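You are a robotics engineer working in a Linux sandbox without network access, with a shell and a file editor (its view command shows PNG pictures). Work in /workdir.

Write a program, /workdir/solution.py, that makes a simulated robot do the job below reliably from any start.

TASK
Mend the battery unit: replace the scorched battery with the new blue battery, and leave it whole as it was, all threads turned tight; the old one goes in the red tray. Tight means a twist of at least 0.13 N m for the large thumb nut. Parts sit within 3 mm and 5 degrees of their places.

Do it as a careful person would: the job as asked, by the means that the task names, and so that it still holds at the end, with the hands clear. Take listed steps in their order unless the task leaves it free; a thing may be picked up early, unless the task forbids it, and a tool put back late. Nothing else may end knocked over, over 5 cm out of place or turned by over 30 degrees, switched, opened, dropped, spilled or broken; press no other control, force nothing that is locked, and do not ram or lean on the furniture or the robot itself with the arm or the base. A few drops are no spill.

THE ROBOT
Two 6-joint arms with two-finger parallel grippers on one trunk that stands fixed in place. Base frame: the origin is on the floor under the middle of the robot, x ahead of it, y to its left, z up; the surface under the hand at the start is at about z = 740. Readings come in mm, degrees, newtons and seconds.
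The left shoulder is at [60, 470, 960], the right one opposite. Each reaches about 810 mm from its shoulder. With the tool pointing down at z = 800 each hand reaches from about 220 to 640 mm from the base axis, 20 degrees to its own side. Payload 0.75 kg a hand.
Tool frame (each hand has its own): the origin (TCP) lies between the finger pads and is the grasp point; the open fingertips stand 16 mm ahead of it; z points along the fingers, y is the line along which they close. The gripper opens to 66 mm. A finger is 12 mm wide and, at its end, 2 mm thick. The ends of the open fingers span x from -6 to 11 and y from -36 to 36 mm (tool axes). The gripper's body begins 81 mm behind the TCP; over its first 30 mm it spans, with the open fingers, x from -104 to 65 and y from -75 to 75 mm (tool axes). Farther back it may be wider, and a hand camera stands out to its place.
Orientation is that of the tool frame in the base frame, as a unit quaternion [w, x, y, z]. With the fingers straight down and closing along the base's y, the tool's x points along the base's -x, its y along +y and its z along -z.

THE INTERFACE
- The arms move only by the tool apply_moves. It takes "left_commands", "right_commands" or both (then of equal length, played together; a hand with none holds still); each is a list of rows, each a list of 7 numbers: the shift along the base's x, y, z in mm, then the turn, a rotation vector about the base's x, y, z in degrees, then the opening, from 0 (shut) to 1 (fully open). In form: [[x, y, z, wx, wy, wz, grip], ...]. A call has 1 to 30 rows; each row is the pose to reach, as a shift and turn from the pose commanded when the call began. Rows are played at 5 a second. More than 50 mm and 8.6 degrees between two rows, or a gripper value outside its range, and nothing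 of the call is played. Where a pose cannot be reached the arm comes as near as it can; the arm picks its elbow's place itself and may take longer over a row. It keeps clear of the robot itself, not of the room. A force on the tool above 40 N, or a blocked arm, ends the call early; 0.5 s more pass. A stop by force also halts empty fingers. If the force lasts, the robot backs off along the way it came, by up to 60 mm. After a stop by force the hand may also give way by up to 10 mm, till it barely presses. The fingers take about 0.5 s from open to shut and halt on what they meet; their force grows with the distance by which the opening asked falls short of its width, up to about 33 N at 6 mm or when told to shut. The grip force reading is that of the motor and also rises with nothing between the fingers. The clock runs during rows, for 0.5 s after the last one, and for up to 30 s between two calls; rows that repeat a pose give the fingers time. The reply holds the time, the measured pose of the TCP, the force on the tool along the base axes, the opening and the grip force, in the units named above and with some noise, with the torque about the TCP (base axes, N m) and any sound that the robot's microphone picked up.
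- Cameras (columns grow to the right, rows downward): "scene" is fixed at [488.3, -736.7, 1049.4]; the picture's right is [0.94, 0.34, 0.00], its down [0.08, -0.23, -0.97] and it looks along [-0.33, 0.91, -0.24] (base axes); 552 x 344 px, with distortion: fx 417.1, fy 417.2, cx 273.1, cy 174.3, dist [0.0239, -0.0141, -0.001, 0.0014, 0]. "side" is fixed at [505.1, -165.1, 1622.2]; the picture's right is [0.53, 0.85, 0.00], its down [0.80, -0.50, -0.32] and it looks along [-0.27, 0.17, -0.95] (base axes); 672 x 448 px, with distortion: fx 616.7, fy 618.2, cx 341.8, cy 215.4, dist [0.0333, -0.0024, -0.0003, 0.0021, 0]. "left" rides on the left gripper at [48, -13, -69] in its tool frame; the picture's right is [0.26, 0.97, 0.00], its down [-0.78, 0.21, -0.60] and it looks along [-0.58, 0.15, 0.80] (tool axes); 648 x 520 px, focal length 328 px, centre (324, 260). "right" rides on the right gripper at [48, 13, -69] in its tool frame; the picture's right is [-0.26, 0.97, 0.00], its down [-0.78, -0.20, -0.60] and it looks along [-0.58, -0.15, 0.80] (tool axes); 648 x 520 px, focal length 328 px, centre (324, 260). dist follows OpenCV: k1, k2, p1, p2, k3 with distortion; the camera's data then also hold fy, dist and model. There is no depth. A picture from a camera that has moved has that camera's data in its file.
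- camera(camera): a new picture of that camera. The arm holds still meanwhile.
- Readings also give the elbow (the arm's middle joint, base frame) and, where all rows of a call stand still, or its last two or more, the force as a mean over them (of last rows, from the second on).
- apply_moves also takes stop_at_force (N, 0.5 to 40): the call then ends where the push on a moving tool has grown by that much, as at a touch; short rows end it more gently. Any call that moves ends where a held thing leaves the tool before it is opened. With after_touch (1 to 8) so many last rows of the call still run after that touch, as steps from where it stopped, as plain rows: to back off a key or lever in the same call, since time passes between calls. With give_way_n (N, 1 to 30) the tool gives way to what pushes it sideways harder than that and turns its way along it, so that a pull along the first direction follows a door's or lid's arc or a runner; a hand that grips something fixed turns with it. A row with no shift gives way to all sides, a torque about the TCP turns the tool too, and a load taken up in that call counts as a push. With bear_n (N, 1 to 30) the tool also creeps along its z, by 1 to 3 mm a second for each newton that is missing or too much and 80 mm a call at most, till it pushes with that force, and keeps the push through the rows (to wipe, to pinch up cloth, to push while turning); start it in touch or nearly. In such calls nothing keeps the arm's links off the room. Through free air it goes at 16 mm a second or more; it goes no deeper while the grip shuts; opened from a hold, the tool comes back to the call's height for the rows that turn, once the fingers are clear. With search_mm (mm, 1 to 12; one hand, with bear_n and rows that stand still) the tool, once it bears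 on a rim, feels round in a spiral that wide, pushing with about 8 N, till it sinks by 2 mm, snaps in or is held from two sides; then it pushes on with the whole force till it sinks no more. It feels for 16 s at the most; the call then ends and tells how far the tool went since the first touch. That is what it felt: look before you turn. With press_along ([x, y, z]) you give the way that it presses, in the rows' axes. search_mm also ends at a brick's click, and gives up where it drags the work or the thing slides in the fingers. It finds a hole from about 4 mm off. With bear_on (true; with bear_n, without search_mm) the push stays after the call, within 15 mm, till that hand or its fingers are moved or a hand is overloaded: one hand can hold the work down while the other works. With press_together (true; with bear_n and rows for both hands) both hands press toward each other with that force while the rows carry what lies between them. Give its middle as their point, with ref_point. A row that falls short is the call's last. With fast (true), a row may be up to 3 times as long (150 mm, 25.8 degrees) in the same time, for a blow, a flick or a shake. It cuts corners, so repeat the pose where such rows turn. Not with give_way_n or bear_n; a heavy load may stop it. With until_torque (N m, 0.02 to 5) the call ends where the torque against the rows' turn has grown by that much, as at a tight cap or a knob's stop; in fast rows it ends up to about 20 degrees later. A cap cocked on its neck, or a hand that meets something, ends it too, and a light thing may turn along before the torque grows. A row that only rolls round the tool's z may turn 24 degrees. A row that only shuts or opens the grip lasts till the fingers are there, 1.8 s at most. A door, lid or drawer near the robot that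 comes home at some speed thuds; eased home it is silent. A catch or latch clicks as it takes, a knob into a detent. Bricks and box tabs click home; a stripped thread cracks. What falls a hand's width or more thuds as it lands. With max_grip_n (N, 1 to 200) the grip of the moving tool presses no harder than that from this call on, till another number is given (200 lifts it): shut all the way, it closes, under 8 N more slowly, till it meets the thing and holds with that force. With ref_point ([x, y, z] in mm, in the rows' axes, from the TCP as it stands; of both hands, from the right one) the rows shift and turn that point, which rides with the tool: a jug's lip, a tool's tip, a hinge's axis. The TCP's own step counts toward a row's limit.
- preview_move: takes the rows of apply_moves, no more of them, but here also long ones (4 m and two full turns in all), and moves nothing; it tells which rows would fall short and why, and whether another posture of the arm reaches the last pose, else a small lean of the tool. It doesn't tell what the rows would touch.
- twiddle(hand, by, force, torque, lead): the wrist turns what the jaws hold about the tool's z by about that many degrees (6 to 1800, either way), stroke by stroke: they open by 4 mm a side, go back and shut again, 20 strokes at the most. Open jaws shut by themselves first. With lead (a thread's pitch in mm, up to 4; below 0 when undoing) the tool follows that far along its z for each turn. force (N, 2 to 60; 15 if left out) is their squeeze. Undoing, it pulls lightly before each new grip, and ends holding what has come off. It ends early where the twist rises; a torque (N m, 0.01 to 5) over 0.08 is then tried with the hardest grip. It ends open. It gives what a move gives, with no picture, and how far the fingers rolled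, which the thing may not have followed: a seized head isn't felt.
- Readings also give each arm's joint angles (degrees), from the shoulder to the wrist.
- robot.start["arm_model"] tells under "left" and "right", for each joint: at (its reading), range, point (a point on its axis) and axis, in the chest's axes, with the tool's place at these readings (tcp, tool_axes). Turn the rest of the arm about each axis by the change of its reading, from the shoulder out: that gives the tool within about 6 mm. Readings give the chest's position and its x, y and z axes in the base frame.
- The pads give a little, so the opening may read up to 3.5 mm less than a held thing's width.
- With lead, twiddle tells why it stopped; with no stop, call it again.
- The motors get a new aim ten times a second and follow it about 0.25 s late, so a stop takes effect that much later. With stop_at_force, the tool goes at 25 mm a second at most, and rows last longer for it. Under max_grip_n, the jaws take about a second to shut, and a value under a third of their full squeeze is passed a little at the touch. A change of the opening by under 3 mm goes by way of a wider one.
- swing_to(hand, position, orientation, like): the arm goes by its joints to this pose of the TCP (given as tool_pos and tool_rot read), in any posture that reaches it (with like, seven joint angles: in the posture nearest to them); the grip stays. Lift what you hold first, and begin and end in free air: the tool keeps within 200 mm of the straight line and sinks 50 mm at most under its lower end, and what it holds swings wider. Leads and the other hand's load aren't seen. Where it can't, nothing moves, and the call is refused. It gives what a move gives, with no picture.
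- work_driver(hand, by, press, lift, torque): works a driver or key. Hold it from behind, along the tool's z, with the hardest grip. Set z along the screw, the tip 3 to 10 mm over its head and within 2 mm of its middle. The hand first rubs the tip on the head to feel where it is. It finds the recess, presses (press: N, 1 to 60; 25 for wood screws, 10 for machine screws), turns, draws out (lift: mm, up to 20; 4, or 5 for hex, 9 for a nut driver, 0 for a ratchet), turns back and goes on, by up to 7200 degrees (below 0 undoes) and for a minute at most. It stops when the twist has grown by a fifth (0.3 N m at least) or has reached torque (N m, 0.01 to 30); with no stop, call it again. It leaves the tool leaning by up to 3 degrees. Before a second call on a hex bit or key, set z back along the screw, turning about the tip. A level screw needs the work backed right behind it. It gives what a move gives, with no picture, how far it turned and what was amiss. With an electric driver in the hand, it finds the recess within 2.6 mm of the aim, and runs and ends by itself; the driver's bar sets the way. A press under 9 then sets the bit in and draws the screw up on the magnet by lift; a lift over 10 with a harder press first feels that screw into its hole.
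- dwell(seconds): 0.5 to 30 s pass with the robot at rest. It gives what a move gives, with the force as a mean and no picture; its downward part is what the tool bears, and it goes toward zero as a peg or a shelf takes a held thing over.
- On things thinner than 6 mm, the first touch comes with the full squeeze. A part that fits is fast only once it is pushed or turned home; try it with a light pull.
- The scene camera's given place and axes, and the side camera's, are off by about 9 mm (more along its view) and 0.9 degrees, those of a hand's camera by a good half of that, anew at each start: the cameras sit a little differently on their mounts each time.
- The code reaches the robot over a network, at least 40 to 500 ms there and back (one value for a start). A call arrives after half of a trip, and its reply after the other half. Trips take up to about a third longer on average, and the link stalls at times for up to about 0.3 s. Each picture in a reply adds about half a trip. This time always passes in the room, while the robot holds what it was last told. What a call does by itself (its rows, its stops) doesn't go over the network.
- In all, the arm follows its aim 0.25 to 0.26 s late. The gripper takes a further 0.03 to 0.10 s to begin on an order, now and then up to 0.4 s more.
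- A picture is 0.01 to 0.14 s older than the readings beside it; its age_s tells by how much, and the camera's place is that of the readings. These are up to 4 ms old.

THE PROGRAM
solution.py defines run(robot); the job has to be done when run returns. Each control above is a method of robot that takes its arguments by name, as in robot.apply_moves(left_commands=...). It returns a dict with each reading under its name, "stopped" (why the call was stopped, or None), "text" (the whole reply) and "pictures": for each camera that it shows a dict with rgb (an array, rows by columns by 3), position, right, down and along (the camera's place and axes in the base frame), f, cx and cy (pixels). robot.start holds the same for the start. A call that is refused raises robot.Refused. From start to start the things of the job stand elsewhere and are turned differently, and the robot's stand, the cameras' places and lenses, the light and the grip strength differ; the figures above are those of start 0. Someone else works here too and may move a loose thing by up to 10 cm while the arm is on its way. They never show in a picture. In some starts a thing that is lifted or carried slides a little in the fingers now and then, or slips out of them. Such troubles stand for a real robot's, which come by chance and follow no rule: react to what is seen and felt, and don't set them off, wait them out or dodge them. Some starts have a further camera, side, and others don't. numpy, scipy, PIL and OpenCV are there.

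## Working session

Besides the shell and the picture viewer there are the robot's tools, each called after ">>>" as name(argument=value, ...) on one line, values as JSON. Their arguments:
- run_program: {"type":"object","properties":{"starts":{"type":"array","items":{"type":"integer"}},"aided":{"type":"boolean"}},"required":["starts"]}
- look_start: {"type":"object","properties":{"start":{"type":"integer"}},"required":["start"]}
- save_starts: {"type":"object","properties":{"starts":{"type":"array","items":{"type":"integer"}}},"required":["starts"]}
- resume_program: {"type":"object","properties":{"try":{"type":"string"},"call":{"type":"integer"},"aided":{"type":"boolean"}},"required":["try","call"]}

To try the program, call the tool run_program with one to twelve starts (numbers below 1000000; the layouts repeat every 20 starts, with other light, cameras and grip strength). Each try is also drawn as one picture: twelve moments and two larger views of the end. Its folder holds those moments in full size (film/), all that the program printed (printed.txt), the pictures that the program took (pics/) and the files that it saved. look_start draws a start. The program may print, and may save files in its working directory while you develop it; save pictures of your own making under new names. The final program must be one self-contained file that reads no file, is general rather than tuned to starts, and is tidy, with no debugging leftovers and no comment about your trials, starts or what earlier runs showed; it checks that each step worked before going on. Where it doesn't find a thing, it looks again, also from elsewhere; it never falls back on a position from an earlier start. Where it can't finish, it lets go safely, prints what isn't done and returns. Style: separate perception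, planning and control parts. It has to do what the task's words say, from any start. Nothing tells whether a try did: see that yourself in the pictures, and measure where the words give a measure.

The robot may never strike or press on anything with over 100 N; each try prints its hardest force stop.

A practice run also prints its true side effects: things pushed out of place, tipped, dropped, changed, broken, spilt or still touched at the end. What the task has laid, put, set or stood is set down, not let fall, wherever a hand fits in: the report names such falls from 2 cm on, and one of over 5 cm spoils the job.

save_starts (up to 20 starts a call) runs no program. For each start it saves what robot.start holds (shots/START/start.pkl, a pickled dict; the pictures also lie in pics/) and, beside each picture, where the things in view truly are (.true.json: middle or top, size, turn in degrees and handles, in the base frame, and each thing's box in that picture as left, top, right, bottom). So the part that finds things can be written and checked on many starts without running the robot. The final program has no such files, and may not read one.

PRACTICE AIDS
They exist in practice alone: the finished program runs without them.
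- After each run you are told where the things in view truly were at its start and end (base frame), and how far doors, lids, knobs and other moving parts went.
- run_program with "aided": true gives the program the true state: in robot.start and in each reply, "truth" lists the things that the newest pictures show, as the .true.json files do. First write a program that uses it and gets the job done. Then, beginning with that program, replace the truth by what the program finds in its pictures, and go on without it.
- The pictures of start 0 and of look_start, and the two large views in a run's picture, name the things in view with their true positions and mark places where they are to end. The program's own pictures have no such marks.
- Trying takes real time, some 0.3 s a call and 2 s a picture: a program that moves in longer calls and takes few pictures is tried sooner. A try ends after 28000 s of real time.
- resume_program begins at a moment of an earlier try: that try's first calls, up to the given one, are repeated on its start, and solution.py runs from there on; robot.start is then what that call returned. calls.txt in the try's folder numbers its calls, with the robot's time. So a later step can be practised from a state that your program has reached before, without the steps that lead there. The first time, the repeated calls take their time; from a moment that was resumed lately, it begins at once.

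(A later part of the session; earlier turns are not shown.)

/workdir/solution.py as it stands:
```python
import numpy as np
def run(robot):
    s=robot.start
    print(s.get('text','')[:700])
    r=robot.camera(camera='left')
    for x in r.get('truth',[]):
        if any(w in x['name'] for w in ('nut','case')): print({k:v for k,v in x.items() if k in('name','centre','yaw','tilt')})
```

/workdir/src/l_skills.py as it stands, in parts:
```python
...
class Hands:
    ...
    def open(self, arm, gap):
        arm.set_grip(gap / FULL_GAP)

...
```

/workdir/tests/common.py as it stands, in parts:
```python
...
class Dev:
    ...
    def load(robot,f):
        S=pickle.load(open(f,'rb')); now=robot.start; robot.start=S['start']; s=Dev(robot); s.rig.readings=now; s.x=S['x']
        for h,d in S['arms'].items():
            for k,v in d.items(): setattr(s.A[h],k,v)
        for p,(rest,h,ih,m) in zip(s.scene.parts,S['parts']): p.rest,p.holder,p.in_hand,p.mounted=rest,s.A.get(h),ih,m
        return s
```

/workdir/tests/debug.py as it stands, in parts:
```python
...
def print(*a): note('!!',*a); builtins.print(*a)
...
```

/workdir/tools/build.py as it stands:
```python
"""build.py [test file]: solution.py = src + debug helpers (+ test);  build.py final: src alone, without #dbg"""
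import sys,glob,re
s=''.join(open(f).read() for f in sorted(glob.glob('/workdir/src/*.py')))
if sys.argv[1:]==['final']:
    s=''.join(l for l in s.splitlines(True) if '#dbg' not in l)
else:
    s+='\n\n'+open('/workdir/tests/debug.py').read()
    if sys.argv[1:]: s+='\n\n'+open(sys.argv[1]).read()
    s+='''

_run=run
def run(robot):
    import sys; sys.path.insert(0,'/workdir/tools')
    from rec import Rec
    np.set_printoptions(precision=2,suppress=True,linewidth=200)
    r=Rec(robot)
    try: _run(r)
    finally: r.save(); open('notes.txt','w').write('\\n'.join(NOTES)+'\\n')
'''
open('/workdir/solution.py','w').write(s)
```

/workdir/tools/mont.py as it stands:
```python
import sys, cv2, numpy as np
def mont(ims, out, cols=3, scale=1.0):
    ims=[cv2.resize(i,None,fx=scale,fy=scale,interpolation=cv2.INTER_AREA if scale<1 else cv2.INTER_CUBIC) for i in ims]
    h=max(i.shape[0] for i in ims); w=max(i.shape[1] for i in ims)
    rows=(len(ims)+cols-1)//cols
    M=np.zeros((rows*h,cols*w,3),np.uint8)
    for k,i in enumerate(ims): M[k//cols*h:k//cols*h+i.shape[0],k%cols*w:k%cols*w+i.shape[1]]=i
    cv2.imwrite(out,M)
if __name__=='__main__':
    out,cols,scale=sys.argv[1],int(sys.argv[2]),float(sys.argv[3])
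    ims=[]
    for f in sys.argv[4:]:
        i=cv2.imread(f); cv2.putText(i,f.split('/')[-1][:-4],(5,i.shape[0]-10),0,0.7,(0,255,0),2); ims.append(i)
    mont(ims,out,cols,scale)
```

View /workdir/view/a.jpg

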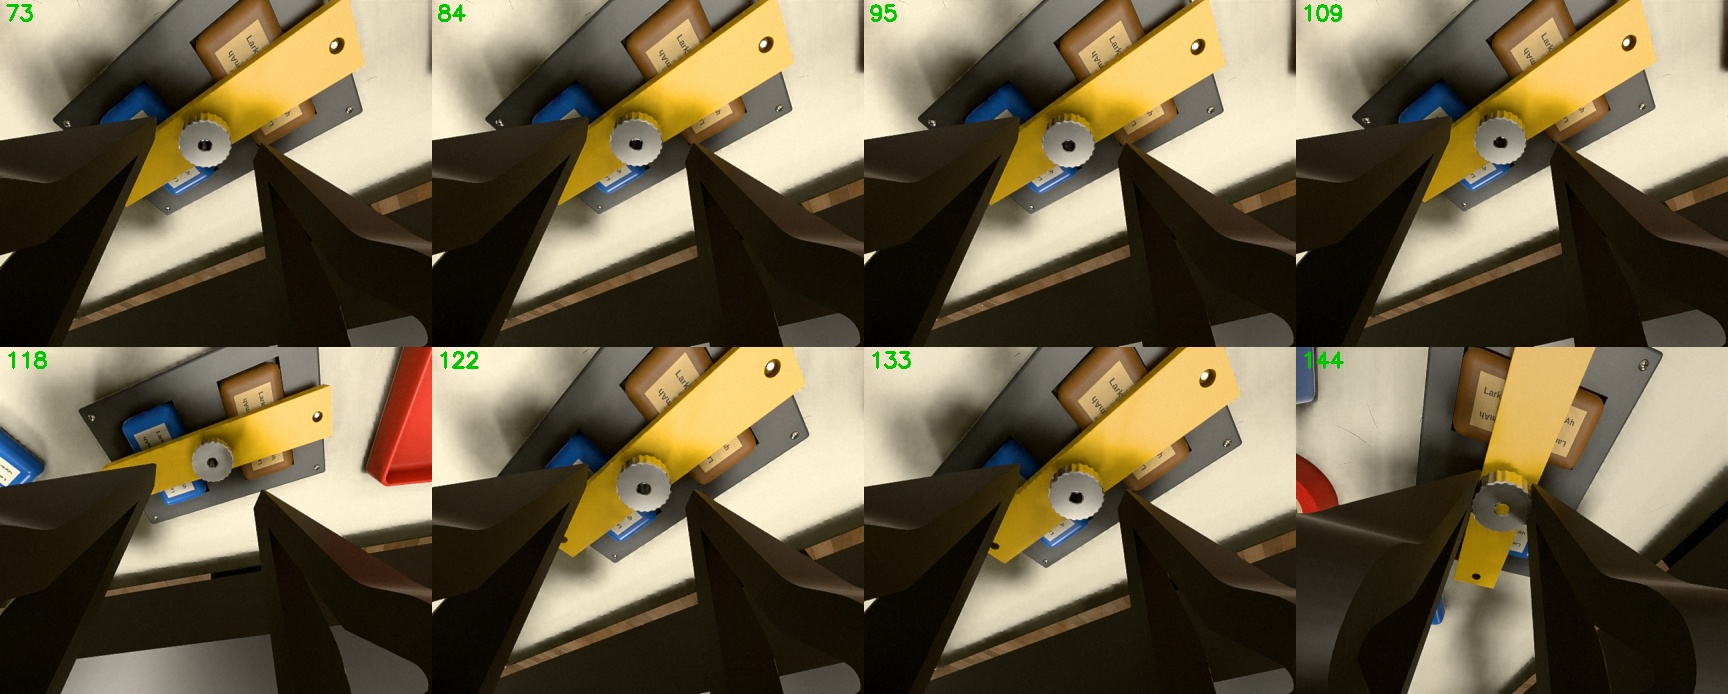

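```bash
cd /workdir/tools; cat > gaps.py <<'E'
from dev import *
from collections import Counter
C=Counter(); bad=[]
for f in sorted(glob.glob('../runs/0[456]*/log.pkl')):
    L=pickle.load(open(f,'rb'))
    for i,(n,k,r) in enumerate(L[:-3]):
        if n!='apply_moves' or 'max_grip_n' not in k: continue
        s='left' if 'left_commands' in k else 'right'
        g=r[s+'_finger_gap']
        if not 17<g<25.5: continue
        n2,k2,r2=L[i+2]
        if n2!='apply_moves' or s+'_commands' not in k2: continue
        if abs(r2[s+'_joint angles'][6]-r[s+'_joint angles'][6])<4: continue
        g1=L[i+1][2][s+'_finger_gap']; f1=L[i+1][2][s+'_gripper_force']
        C[round(g1,1)]+=1
        if g1<22.0 or r2[s+'_finger_gap']<21.5: bad.append((f[8:-8],i,g,g1,f1,r2[s+'_finger_gap'],(r2['stopped'] or '')[:70]))
print(sorted(C.items())); [print(b) for b in bad]
E
python3 gaps.py
```

```text
[(21.1, 24), (21.2, 32), (21.3, 63), (21.4, 66), (21.5, 4), (21.6, 15), (21.7, 12), (21.8, 12), (21.9, 3), (22.0, 9), (22.1, 10), (22.2, 9), (22.3, 7), (22.4, 97), (22.5, 71), (22.6, 104), (22.7, 91), (22.8, 179), (22.9, 14), (23.0, 7), (23.1, 1)]
('040_start14', 24, 21.5, 21.5, 30.9, 21.2, '')
('040_start14', 50, 21.3, 21.3, 31.1, 21.3, '')
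('040_start14', 58, 21.8, 21.3, 31.1, 21.2, '')
('040_start14', 66, 22.7, 22.7, 30.5, 21.2, '')
('040_start14', 86, 22.1, 22.1, 30.6, 21.3, '')
('040_start14', 246, 21.8, 21.8, 31.0, 21.2, '')
('040_start14', 254, 22.6, 22.6, 31.4, 21.2, '')
('040_start14', 262, 22.6, 22.6, 31.3, 21.3, '')
('040_start14', 308, 21.3, 21.3, 30.7, 21.3, '')
('040_start15', 34, 21.7, 21.3, 24.8, 21.3, '')
('040_start15', 42, 22.0, 22.0, 25.1, 21.3, '')
('040_start15', 58, 22.4, 22.4, 25.1, 21.3, '')
('040_start15', 66, 22.0, 22.0, 25.5, 21.3, '')
('040_start15', 76, 22.8, 22.8, 25.4, 21.3, '')
('040_start15', 220, 21.3, 21.3, 24.6, 21.3, '')
('040_start15', 309, 21.7, 21.7, 24.7, 21.7, '')
('041_start13', 26, 22.8, 22.8, 32.7, 21.1, '')
('041_start13', 34, 22.4, 22.4, 33.2, 21.4, '')
('041_start13', 50, 22.1, 21.8, 32.6, 21.1, '')
('041_start13', 58, 22.4, 22.4, 32.9, 21.1, '')
('041_start13', 68, 22.1, 22.1, 32.9, 21.1, '')
('041_start13', 270, 22.4, 22.4, 32.8, 21.1, '')
('041_start13', 278, 22.4, 22.4, 32.9, 21.4, '')
('041_start13', 288, 22.4, 22.4, 32.8, 21.1, '')
('041_start13', 298, 22.4, 22.4, 33.0, 21.4, '')
('041_start13', 392, 21.8, 21.8, 33.1, 21.1, '')
('041_start16', 35, 21.7, 21.7, 28.2, 21.3, '')
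('041_start16', 43, 21.7, 21.7, 27.7, 21.3, '')
('041_start16', 51, 22.4, 22.4, 28.1, 21.3, '')
('041_start16', 67, 22.4, 22.4, 27.7, 21.3, '')
('041_start16', 75, 21.7, 21.7, 27.8, 21.3, '')
('041_start16', 270, 22.8, 22.4, 27.8, 21.3, '')
('041_start16', 279, 22.8, 22.8, 28.2, 21.3, '')
('041_start16', 319, 22.4, 21.3, 27.8, 21.3, '')
('041_start16', 378, 21.7, 21.7, 28.6, 21.3, '')
('041_start16', 412, 21.7, 21.7, 27.0, 21.3, '')
('041_start17', 44, 21.1, 21.1, 32.5, 21.1, '')
('041_start17', 61, 22.0, 22.0, 32.6, 21.1, '')
('041_start17', 69, 21.4, 21.4, 33.2, 21.1, '')
('041_start17', 77, 21.4, 21.4, 33.4, 21.1, '')
('041_start17', 204, 21.4, 21.4, 33.3, 21.1, '')
('041_start17', 212, 22.6, 22.6, 32.7, 21.4, '')
('041_start17', 279, 21.1, 21.1, 32.7, 21.1, '')
('041_start17', 308, 22.3, 21.7, 33.5, 21.4, '')
('041_start18', 27, 22.2, 22.2, 25.5, 21.2, '')
('041_start18', 61, 21.2, 21.2, 26.0, 21.2, '')
('041_start18', 70, 22.0, 22.0, 25.9, 21.2, '')
('041_start18', 298, 21.5, 21.5, 26.1, 21.2, '')
('041_start18', 327, 21.8, 21.8, 26.1, 21.5, '')
('041_start6', 25, 21.3, 21.3, 33.1, 21.3, '')
('041_start6', 33, 22.4, 22.4, 32.5, 21.3, '')
('041_start6', 42, 22.4, 22.4, 33.1, 21.3, '')
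('041_start6', 69, 21.3, 21.3, 33.4, 21.3, '')
('041_start6', 78, 22.4, 22.4, 32.9, 21.3, '')
('041_start6', 233, 22.0, 22.0, 33.0, 21.3, '')
('041_start6', 259, 21.3, 21.3, 33.1, 21.3, '')
('041_start8', 24, 21.2, 21.2, 27.8, 21.2, '')
('041_start8', 32, 22.1, 22.1, 27.5, 21.2, '')
('041_start8', 57, 22.3, 22.1, 27.4, 21.4, '')
('041_start8', 65, 21.4, 21.4, 26.3, 21.2, '')
('041_start8', 73, 21.9, 21.8, 28.1, 21.2, '')
('043_start21', 26, 22.8, 22.8, 30.9, 21.4, '')
('043_start21', 55, 21.2, 21.2, 30.4, 21.2, '')
('043_start21', 63, 22.5, 22.5, 31.2, 21.4, '')
('043_start21', 241, 22.5, 22.5, 31.0, 21.4, '')
('043_start21', 252, 22.5, 22.5, 31.0, 21.2, '')
('043_start21', 260, 22.8, 22.8, 31.4, 21.2, '')
('043_start21', 270, 21.4, 21.4, 30.8, 21.4, '')
('043_start21', 361, 21.6, 21.4, 31.2, 21.4, '')
('046_start24', 24, 21.8, 21.4, 29.2, 21.4, '')
('046_start24', 32, 22.8, 22.8, 29.0, 21.4, '')
('046_start24', 59, 21.4, 21.4, 28.9, 21.4, '')
('046_start24', 67, 22.4, 22.4, 28.6, 21.1, '')
('046_start24', 255, 21.4, 21.4, 29.2, 21.4, '')
('046_start24', 265, 22.4, 22.4, 28.6, 21.1, '')
('046_start29', 24, 21.4, 21.4, 28.1, 21.4, '')
('046_start29', 36, 22.8, 22.8, 27.9, 21.4, '')
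('046_start29', 60, 21.4, 21.4, 28.5, 21.4, '')
('046_start29', 68, 22.4, 22.4, 28.2, 21.4, '')
('046_start29', 252, 22.4, 22.4, 28.4, 21.4, '')
('046_start29', 263, 22.8, 22.8, 27.8, 21.4, '')
('046_start29', 273, 21.8, 21.8, 27.7, 21.4, '')
('046_start29', 281, 22.8, 22.8, 28.0, 21.4, '')
('046_start29', 291, 22.4, 22.4, 27.8, 21.4, '')
('046_start29', 353, 21.4, 21.4, 28.7, 21.4, '')
('046_start31', 25, 21.1, 21.1, 33.1, 21.1, '')
('046_start31', 33, 22.6, 22.6, 33.2, 21.3, '')
('046_start31', 41, 22.6, 22.6, 32.9, 21.1, '')
('046_start31', 68, 21.1, 21.1, 33.1, 21.1, '')
('046_start31', 76, 22.6, 22.6, 33.4, 21.1, '')
('046_start31', 267, 22.6, 22.6, 33.0, 21.1, '')
('046_start31', 278, 22.6, 22.6, 33.0, 21.3, '')
('046_start31', 306, 21.1, 21.1, 33.0, 21.1, '')
('046_start8', 24, 21.2, 21.2, 28.2, 21.2, '')
('046_start8', 32, 22.6, 22.4, 27.5, 21.2, '')
('046_start8', 40, 22.8, 22.8, 27.9, 21.2, '')
('046_start8', 65, 21.2, 21.2, 28.1, 21.2, '')
('046_start8', 74, 22.4, 22.4, 27.4, 21.2, '')
('046_start8', 286, 22.8, 22.8, 27.4, 21.2, '')
('046_start8', 294, 22.6, 22.6, 28.3, 21.2, '')
('046_start8', 304, 22.8, 22.8, 27.8, 21.2, '')
('046_start8', 312, 22.8, 22.8, 28.5, 21.4, '')
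('046_start8', 381, 21.6, 21.4, 27.9, 21.4, '')
('047_start12', 35, 21.6, 21.3, 28.1, 21.3, '')
('047_start12', 45, 22.4, 22.4, 27.6, 21.3, '')
('047_start12', 69, 21.3, 21.3, 28.3, 21.3, '')
('047_start12', 79, 22.4, 21.6, 26.0, 21.3, '')
('047_start12', 245, 22.4, 22.4, 27.6, 21.3, '')
('047_start12', 291, 21.3, 21.3, 27.6, 21.3, '')
('047_start12', 381, 22.4, 22.4, 28.2, 21.3, '')
('047_start13', 27, 22.8, 22.8, 32.7, 21.1, '')
('047_start13', 38, 22.4, 22.4, 33.3, 21.4, '')
('047_start13', 64, 21.1, 21.1, 32.9, 21.1, '')
('047_start13', 73, 22.4, 22.4, 33.0, 21.1, '')
('047_start13', 223, 21.4, 21.4, 33.0, 21.1, '')
('047_start13', 231, 22.4, 22.4, 33.3, 21.1, '')
('047_start13', 239, 22.4, 21.4, 32.8, 21.1, '')
('047_start13', 247, 22.4, 22.4, 33.2, 21.4, '')
('047_start16', 34, 21.7, 21.7, 26.8, 21.3, '')
('047_start16', 44, 22.4, 22.4, 27.7, 21.3, '')
('047_start16', 70, 21.3, 21.3, 28.4, 21.3, '')
('047_start16', 235, 21.3, 21.3, 28.4, 21.3, '')
('047_start16', 244, 22.4, 22.4, 28.3, 21.3, '')
('047_start16', 310, 21.3, 21.3, 28.4, 21.3, '')
('047_start6', 24, 21.3, 21.3, 33.1, 21.3, '')
('047_start6', 51, 21.3, 21.3, 33.1, 21.3, '')
('047_start6', 60, 22.4, 22.4, 33.0, 21.3, '')
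('047_start6', 263, 21.3, 21.3, 33.5, 21.3, '')
('047_start6', 332, 22.0, 21.7, 33.3, 21.7, '')
('047_start7', 25, 21.3, 21.3, 33.0, 21.3, '')
('047_start7', 33, 22.4, 21.3, 33.7, 21.3, '')
('047_start7', 42, 22.8, 22.8, 33.1, 21.3, '')
('047_start7', 59, 22.4, 22.4, 33.0, 21.3, '')
('047_start7', 69, 22.4, 22.4, 33.0, 21.3, '')
('047_start7', 77, 22.4, 22.4, 33.0, 21.3, '')
('047_start7', 275, 21.3, 21.3, 33.0, 21.3, '')
('047_start7', 284, 22.8, 22.8, 32.6, 21.3, '')
('047_start8', 24, 21.2, 21.2, 28.1, 21.2, '')
('047_start8', 33, 22.4, 22.4, 27.9, 21.2, '')
('047_start8', 61, 21.2, 21.2, 27.8, 21.2, '')
('047_start8', 298, 22.6, 22.6, 28.0, 21.2, '')
('047_start8', 323, 21.2, 21.2, 28.4, 21.2, '')
('048_start22', 42, 21.4, 21.4, 24.5, 21.4, '')
('048_start22', 74, 21.4, 21.4, 22.8, 21.4, '')
('048_start22', 248, 22.6, 22.6, 24.2, 21.4, '')
('048_start22', 302, 21.4, 21.4, 24.1, 21.4, '')
('048_start23', 24, 21.4, 21.4, 33.2, 21.4, '')
('048_start23', 32, 22.2, 22.2, 32.9, 21.4, '')
('048_start23', 57, 21.1, 21.1, 33.0, 21.1, '')
('048_start23', 65, 22.2, 22.2, 33.0, 21.1, '')
('048_start23', 233, 22.6, 22.6, 32.5, 21.4, '')
('048_start23', 261, 21.8, 21.8, 32.8, 21.4, '')
('048_start23', 326, 21.4, 21.4, 32.8, 21.4, '')
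('048_start25', 34, 21.7, 21.7, 32.6, 21.3, '')
('048_start25', 42, 21.7, 21.7, 32.8, 21.3, '')
('048_start25', 66, 21.3, 21.3, 32.9, 21.3, '')
('048_start25', 273, 21.3, 21.3, 33.0, 21.3, '')
('048_start25', 386, 21.3, 21.3, 32.3, 21.3, '')
('048_start26', 24, 21.3, 21.3, 32.4, 21.3, '')
('048_start26', 34, 22.6, 22.6, 32.6, 21.3, '')
('048_start26', 42, 22.4, 22.4, 31.7, 21.3, '')
('048_start26', 51, 22.0, 22.0, 32.2, 21.3, '')
('048_start26', 61, 22.6, 22.6, 32.0, 21.3, '')
('048_start26', 69, 22.6, 22.6, 32.3, 21.3, '')
('048_start26', 263, 22.6, 22.6, 32.2, 21.3, '')
('048_start26', 288, 21.3, 21.3, 32.2, 21.3, '')
('048_start27', 26, 21.2, 21.2, 29.9, 21.2, '')
('048_start27', 51, 21.4, 21.4, 30.0, 21.2, '')
('048_start27', 59, 21.8, 21.4, 30.2, 21.2, '')
('048_start27', 266, 22.6, 22.4, 29.5, 21.2, '')
('048_start27', 274, 22.6, 22.6, 30.3, 21.2, '')
('048_start27', 286, 22.4, 22.4, 29.9, 21.2, '')
('048_start27', 294, 22.6, 22.6, 30.1, 21.2, '')
('048_start27', 335, 21.8, 21.4, 29.5, 21.4, '')
('048_start27', 365, 21.6, 21.6, 30.2, 21.6, '')
('048_start28', 24, 21.2, 21.2, 33.6, 21.2, '')
('048_start28', 49, 21.4, 21.4, 33.2, 21.4, '')
('048_start28', 57, 22.2, 21.6, 32.8, 21.2, '')
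('048_start28', 246, 21.2, 21.2, 33.3, 21.2, '')
('048_start28', 291, 21.2, 21.2, 32.8, 21.2, '')
('048_start28', 343, 21.5, 21.5, 33.0, 21.2, '')
('056_start28', 220, 21.4, 21.2, 33.0, 21.2, '')
('058_start30', 47, 21.1, 21.1, 33.1, 21.1, '')
('058_start30', 55, 22.5, 22.5, 32.6, 21.1, '')
('058_start30', 80, 21.1, 21.1, 33.5, 21.1, '')
('058_start32', 35, 21.4, 21.4, 32.7, 21.4, '')
('058_start32', 61, 21.4, 21.4, 33.0, 21.4, '')
('058_start32', 227, 22.4, 22.4, 33.4, 21.4, '')
('058_start32', 272, 21.1, 21.1, 33.4, 21.1, '')
('058_start33', 42, 21.2, 21.2, 33.4, 21.2, '')
('058_start33', 66, 21.2, 21.2, 32.7, 21.2, '')
('058_start35', 34, 21.4, 21.4, 25.8, 21.4, '')
('058_start35', 43, 22.4, 22.4, 26.1, 21.4, '')
('058_start35', 69, 21.3, 21.3, 25.8, 21.3, '')
('058_start35', 77, 22.7, 22.7, 25.6, 21.3, '')
('058_start35', 223, 22.6, 22.6, 25.9, 21.4, '')
('058_start35', 248, 21.3, 21.3, 25.6, 21.3, '')
('058_start44', 25, 22.1, 22.1, 33.0, 21.3, '')
('058_start44', 52, 21.3, 21.3, 33.0, 21.3, '')
('058_start44', 61, 22.4, 22.4, 33.0, 21.3, '')
('058_start44', 91, 21.3, 21.3, 33.0, 21.3, '')
('058_start44', 265, 21.3, 21.3, 33.4, 21.3, '')
('058_start44', 273, 22.4, 22.4, 33.0, 21.3, '')
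('058_start44', 335, 21.3, 21.3, 32.6, 21.3, '')
('058_start49', 24, 21.6, 21.6, 33.2, 21.4, '')
('058_start49', 52, 21.1, 21.1, 32.8, 21.1, '')
('058_start49', 77, 21.4, 21.4, 33.0, 21.1, '')
('058_start49', 302, 21.4, 21.4, 33.2, 21.1, '')
('058_start49', 349, 21.6, 21.6, 32.5, 21.4, '')
('058_start49', 372, 21.4, 21.4, 32.9, 21.4, '')
('059_start30', 43, 21.1, 21.1, 33.1, 21.1, '')
('059_start30', 68, 21.3, 21.3, 32.9, 21.1, '')
('059_start30', 79, 22.3, 21.8, 32.8, 21.3, '')
('059_start30', 89, 22.7, 22.7, 32.9, 0.0, 'stopped in row 9 (left hand): the held thing left the tool; the comman')
('059_start30', 112, 21.1, 21.1, 32.6, 21.1, '')
('059_start30', 137, 22.8, 22.7, 33.5, 21.3, '')
('059_start30', 149, 21.1, 21.1, 33.1, 21.1, '')
('059_start30', 185, 21.1, 21.1, 33.2, 21.1, '')
('059_start30', 197, 22.4, 21.4, 33.2, 21.3, '')
('059_start30', 235, 21.3, 21.3, 32.9, 21.3, '')
('059_start30', 248, 22.5, 22.5, 33.1, 21.3, '')
('059_start30', 259, 22.5, 22.5, 32.8, 21.1, '')
('059_start30', 420, 22.4, 22.3, 32.8, 21.1, '')
('059_start30', 429, 22.4, 22.4, 32.7, 21.1, '')
('059_start30', 437, 22.7, 22.7, 33.0, 21.3, '')
('059_start30', 446, 22.5, 22.5, 32.9, 21.3, '')
('059_start30', 514, 21.6, 21.6, 32.2, 21.6, '')
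('059_start34', 25, 21.7, 21.5, 32.4, 21.3, '')
('059_start34', 53, 21.3, 21.3, 33.4, 21.3, '')
('059_start34', 80, 21.3, 21.3, 32.6, 21.3, '')
('059_start34', 217, 21.9, 21.9, 33.2, 21.3, '')
('059_start34', 242, 21.3, 21.3, 32.9, 21.3, '')
('059_start36', 34, 21.4, 21.4, 33.0, 21.2, '')
('059_start36', 43, 22.5, 22.5, 33.2, 21.2, '')
('059_start36', 68, 21.4, 21.4, 33.2, 21.2, '')
('059_start36', 76, 22.5, 22.5, 32.6, 21.4, '')
('059_start36', 230, 21.4, 21.4, 32.8, 21.4, '')
('059_start36', 342, 21.6, 21.4, 33.5, 21.2, '')
('059_start37', 45, 21.2, 21.2, 24.3, 21.2, '')
('059_start37', 72, 21.6, 21.4, 23.6, 21.4, '')
('059_start37', 307, 21.6, 21.6, 24.1, 21.4, '')
('059_start37', 317, 22.4, 22.4, 24.3, 21.2, '')
('059_start37', 385, 21.6, 21.6, 23.4, 21.6, '')
('059_start38', 26, 22.2, 21.8, 32.7, 21.1, '')
('059_start38', 53, 21.1, 21.1, 33.0, 21.1, '')
('059_start38', 61, 21.4, 21.4, 33.1, 21.1, '')
('059_start38', 69, 22.3, 22.3, 33.4, 21.1, '')
('059_start38', 284, 22.6, 22.6, 33.4, 21.1, '')
('059_start38', 333, 21.1, 21.1, 32.6, 21.1, '')
('059_start38', 426, 21.1, 21.1, 33.0, 21.1, '')
('059_start39', 27, 22.7, 22.7, 31.2, 21.2, '')
('059_start39', 35, 22.1, 21.2, 28.9, 21.2, '')
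('059_start39', 43, 22.5, 22.5, 31.1, 21.2, '')
('059_start39', 51, 22.3, 21.4, 30.4, 21.2, '')
('059_start39', 59, 22.7, 22.7, 30.8, 21.2, '')
('059_start39', 67, 22.5, 21.6, 30.8, 21.2, '')
('059_start39', 75, 22.7, 22.7, 31.2, 21.2, '')
('059_start39', 250, 22.7, 22.7, 30.9, 21.2, '')
('059_start39', 258, 22.7, 22.7, 30.9, 21.2, '')
('059_start39', 267, 22.3, 21.4, 28.8, 21.2, '')
('059_start39', 275, 22.3, 21.2, 28.0, 21.2, '')
('059_start40', 43, 21.2, 21.2, 32.5, 21.2, '')
('059_start40', 67, 21.2, 21.2, 32.8, 21.2, '')
('059_start40', 75, 22.3, 21.4, 33.1, 21.2, '')
('059_start40', 292, 21.9, 21.4, 33.1, 21.4, '')
('059_start40', 300, 22.3, 22.3, 33.3, 21.2, '')
('059_start40', 324, 21.4, 21.4, 33.4, 21.4, '')
('059_start41', 26, 22.5, 22.5, 33.3, 21.2, '')
('059_start41', 34, 22.5, 22.5, 33.1, 21.2, '')
('059_start41', 58, 21.2, 21.2, 33.8, 21.2, '')
('059_start41', 66, 21.4, 21.4, 32.7, 21.2, '')
('059_start41', 241, 22.5, 22.5, 32.8, 21.2, '')
('059_start41', 252, 22.3, 22.1, 31.8, 21.4, '')
('059_start41', 260, 22.8, 22.8, 33.2, 21.2, '')
('059_start41', 357, 21.4, 21.6, 33.5, 21.4, '')
('059_start42', 29, 22.6, 22.6, 31.0, 21.3, '')
('059_start42', 37, 22.6, 22.6, 31.7, 21.3, '')
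('059_start42', 45, 22.6, 22.6, 30.7, 21.3, '')
('059_start42', 54, 22.6, 22.6, 31.3, 21.3, '')
('059_start42', 62, 22.6, 22.6, 31.0, 21.3, '')
('059_start42', 236, 22.6, 22.6, 31.6, 21.3, '')
('059_start42', 244, 22.6, 22.6, 31.2, 21.3, '')
('059_start42', 253, 21.9, 21.9, 31.7, 21.3, '')
('059_start42', 261, 22.6, 22.6, 31.0, 21.3, '')
('059_start43', 25, 21.6, 21.6, 26.1, 21.3, '')
('059_start43', 34, 22.7, 22.7, 26.4, 21.3, '')
('059_start43', 59, 21.3, 21.3, 26.5, 21.3, '')
('059_start43', 67, 22.4, 22.4, 26.0, 21.3, '')
('059_start43', 75, 22.9, 22.9, 25.9, 21.3, '')
('059_start43', 251, 22.2, 22.0, 26.0, 21.3, '')
('059_start43', 276, 21.3, 21.3, 26.1, 21.3, '')
('059_start45', 34, 21.3, 21.3, 32.3, 21.3, '')
('059_start45', 43, 22.4, 22.4, 32.6, 21.3, '')
('059_start45', 51, 22.4, 22.4, 32.5, 21.3, '')
('059_start45', 75, 21.3, 21.3, 32.8, 21.3, '')
('059_start45', 238, 21.3, 21.3, 33.3, 21.3, '')
('059_start51', 24, 21.3, 21.3, 28.6, 21.3, '')
('059_start51', 48, 21.3, 21.3, 28.8, 21.3, '')
('059_start51', 74, 21.3, 21.3, 28.8, 21.3, '')
('059_start51', 299, 21.3, 21.3, 29.3, 21.3, '')
('059_start51', 307, 22.4, 22.4, 29.5, 21.3, '')
('059_start51', 354, 21.3, 21.3, 29.4, 21.3, '')
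('060_start46', 24, 21.4, 21.4, 23.9, 21.4, '')
('060_start46', 48, 21.4, 21.4, 24.2, 21.4, '')
('060_start46', 74, 21.4, 21.4, 24.4, 21.4, '')
('060_start46', 242, 21.4, 21.4, 24.1, 21.4, '')
('060_start47', 24, 21.3, 21.3, 32.3, 21.3, '')
('060_start47', 32, 22.5, 22.5, 33.3, 21.3, '')
('060_start47', 40, 22.5, 22.5, 33.3, 21.3, '')
('060_start47', 48, 22.5, 22.5, 33.2, 21.3, '')
('060_start47', 56, 22.5, 22.5, 33.0, 21.3, '')
('060_start47', 64, 22.5, 22.5, 33.1, 21.3, '')
('060_start47', 72, 22.8, 22.8, 32.9, 21.3, '')
('060_start47', 227, 22.5, 22.5, 33.0, 21.3, '')
('060_start47', 235, 22.5, 22.5, 32.8, 21.3, '')
('060_start47', 363, 21.6, 21.6, 32.6, 21.6, '')
('060_start48', 25, 21.1, 21.1, 32.8, 21.1, '')
('060_start48', 33, 22.2, 22.2, 33.3, 21.1, '')
('060_start48', 57, 21.4, 21.4, 33.4, 21.1, '')
('060_start48', 65, 22.2, 22.2, 32.3, 21.4, '')
('060_start48', 250, 22.2, 22.2, 32.8, 21.4, '')
('060_start48', 274, 21.1, 21.1, 32.4, 21.1, '')
('060_start50', 43, 21.2, 21.2, 32.4, 21.2, '')
('060_start50', 68, 21.4, 21.4, 32.9, 21.2, '')
('060_start50', 270, 21.2, 21.2, 32.4, 21.2, '')
('060_start50', 317, 21.4, 21.4, 33.0, 21.4, '')
('060_start52', 36, 21.6, 21.6, 24.0, 21.4, '')
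('060_start52', 46, 22.6, 22.6, 24.4, 21.4, '')
('060_start52', 72, 21.4, 21.4, 24.0, 21.3, '')
('060_start52', 236, 21.7, 21.7, 24.0, 21.3, '')
('060_start52', 281, 21.4, 21.4, 24.4, 21.4, '')
('060_start53', 47, 21.2, 21.2, 32.0, 21.2, '')
('060_start53', 73, 21.2, 21.2, 32.0, 21.2, '')
('060_start53', 83, 22.3, 22.3, 31.9, 21.2, '')
('060_start53', 239, 21.4, 21.4, 32.6, 21.2, '')
('060_start53', 247, 22.5, 22.5, 32.1, 21.4, '')
('060_start53', 295, 21.2, 21.2, 32.1, 21.2, '')
('060_start53', 324, 22.5, 22.5, 31.8, 21.4, '')
('060_start53', 348, 22.3, 22.3, 31.7, 21.4, '')
('060_start54', 24, 21.8, 21.4, 33.2, 21.4, '')
('060_start54', 50, 21.1, 21.1, 33.2, 21.1, '')
('060_start54', 76, 21.4, 21.4, 33.3, 21.4, '')
('060_start54', 215, 21.4, 21.4, 33.2, 21.1, '')
('060_start54', 223, 22.4, 21.8, 30.5, 21.4, '')
('060_start54', 269, 21.4, 21.4, 33.1, 21.4, '')
('060_start54', 294, 21.8, 21.8, 33.3, 21.4, '')
('060_start55', 38, 21.3, 21.3, 30.9, 21.3, '')
('060_start55', 63, 21.6, 21.3, 31.4, 21.3, '')
('060_start55', 71, 22.2, 21.9, 31.0, 21.3, '')
('060_start55', 238, 21.3, 21.3, 30.7, 21.3, '')
('060_start55', 246, 22.5, 22.5, 31.1, 21.3, '')
('060_start55', 292, 21.3, 21.3, 30.6, 21.3, '')
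('060_start56', 42, 21.2, 21.2, 32.4, 21.2, '')
('060_start56', 66, 21.4, 21.2, 32.7, 21.2, '')
('060_start56', 241, 21.4, 21.4, 32.8, 21.4, '')
('060_start56', 330, 21.2, 21.2, 33.4, 21.2, '')
('060_start57', 43, 21.2, 21.2, 33.4, 21.2, '')
('060_start57', 68, 21.4, 21.4, 33.6, 21.4, '')
('060_start57', 76, 21.2, 21.2, 32.4, 21.2, '')
('060_start57', 210, 21.4, 21.4, 32.8, 21.2, '')
('060_start57', 218, 22.3, 22.3, 32.6, 21.2, '')
('060_start57', 226, 22.5, 22.5, 33.1, 21.2, '')
('060_start57', 292, 21.4, 21.4, 32.8, 21.4, '')
('060_start57', 315, 21.4, 21.4, 33.2, 21.2, '')
('060_start64', 24, 22.2, 22.2, 33.0, 21.4, '')
('060_start64', 53, 21.1, 21.1, 33.3, 21.1, '')
('060_start64', 79, 21.4, 21.4, 32.4, 21.4, '')
('060_start64', 89, 21.4, 21.4, 32.8, 21.4, '')
('060_start64', 291, 21.4, 21.4, 33.1, 21.1, '')
('060_start64', 301, 22.6, 22.6, 32.8, 21.1, '')
('060_start64', 348, 21.1, 21.1, 33.3, 21.1, '')
('060_start64', 371, 21.4, 21.4, 33.7, 21.4, '')
('060_start69', 25, 21.6, 21.6, 31.2, 21.3, '')
('060_start69', 33, 22.7, 22.7, 31.2, 21.1, '')
('060_start69', 41, 22.7, 22.7, 31.5, 21.1, '')
('060_start69', 50, 22.7, 22.7, 30.9, 21.3, '')
('060_start69', 79, 21.1, 21.1, 31.1, 21.1, '')
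('060_start69', 274, 22.7, 22.7, 30.8, 21.3, '')
('060_start69', 283, 22.7, 22.7, 31.0, 21.1, '')
('060_start69', 292, 22.7, 22.7, 31.3, 21.1, '')
('060_start69', 302, 22.7, 22.7, 30.4, 21.3, '')
('060_start69', 344, 21.8, 21.8, 30.7, 21.3, '')
('060_start69', 375, 21.6, 21.3, 30.8, 21.3, '')
('062_start105', 35, 21.3, 21.3, 29.7, 21.3, '')
('062_start105', 44, 22.4, 22.4, 30.1, 21.3, '')
('062_start105', 72, 21.3, 21.3, 30.3, 21.3, '')
('062_start105', 82, 22.4, 22.4, 30.0, 21.3, '')
('062_start105', 283, 21.3, 21.3, 29.8, 21.3, '')
('062_start108', 25, 21.3, 21.3, 28.8, 21.3, '')
('062_start108', 33, 22.5, 22.5, 28.3, 21.3, '')
('062_start108', 57, 21.3, 21.3, 29.1, 21.3, '')
('062_start108', 557, 22.5, 22.5, 28.8, 21.3, '')
('062_start108', 603, 21.3, 21.3, 28.4, 21.3, '')
('062_start108', 688, 21.3, 21.3, 29.2, 21.3, '')
('063_start108', 133, 22.5, 22.5, 29.3, 21.3, '')
('063_start108', 141, 22.5, 22.5, 28.6, 21.3, '')
('063_start108', 165, 21.3, 21.3, 28.9, 21.3, '')
('063_start108', 194, 22.5, 22.5, 29.6, 21.3, '')
('065_start115', 34, 21.3, 21.3, 28.8, 21.3, '')
('065_start115', 43, 22.6, 22.6, 28.7, 21.3, '')
('065_start115', 69, 21.3, 21.3, 28.9, 21.3, '')
('065_start115', 78, 22.4, 22.4, 28.7, 21.1, '')
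('065_start115', 216, 22.6, 22.6, 28.8, 21.3, '')
('065_start115', 224, 22.7, 22.7, 29.3, 21.4, '')
('065_start116', 34, 22.4, 22.4, 32.6, 21.2, '')
('065_start116', 42, 22.4, 22.4, 33.7, 21.2, '')
('065_start116', 50, 22.4, 22.4, 33.4, 21.2, '')
('065_start116', 58, 22.4, 22.4, 32.9, 21.2, '')
('065_start116', 66, 22.8, 22.8, 33.0, 21.2, '')
('065_start116', 228, 22.4, 22.4, 33.5, 21.2, '')
('065_start116', 236, 22.4, 22.4, 33.2, 21.2, '')
('065_start116', 244, 22.4, 21.2, 29.1, 21.2, '')
('065_start116', 311, 21.6, 21.6, 33.4, 21.2, '')
```

```bash
cd /workdir; python3 tools/build.py final; python3 -m pyflakes solution.py 2>&1 | head; awk 'length>120' solution.py; grep -n "note(\|dbg\|snapshot" solution.py; wc -l solution.py; python3 -c "import solution"; cp solution.py /tmp/final_074.py; cp -r src /tmp/src_074
```

```text
python3.13: No module named pyflakes
2611 solution.py
```

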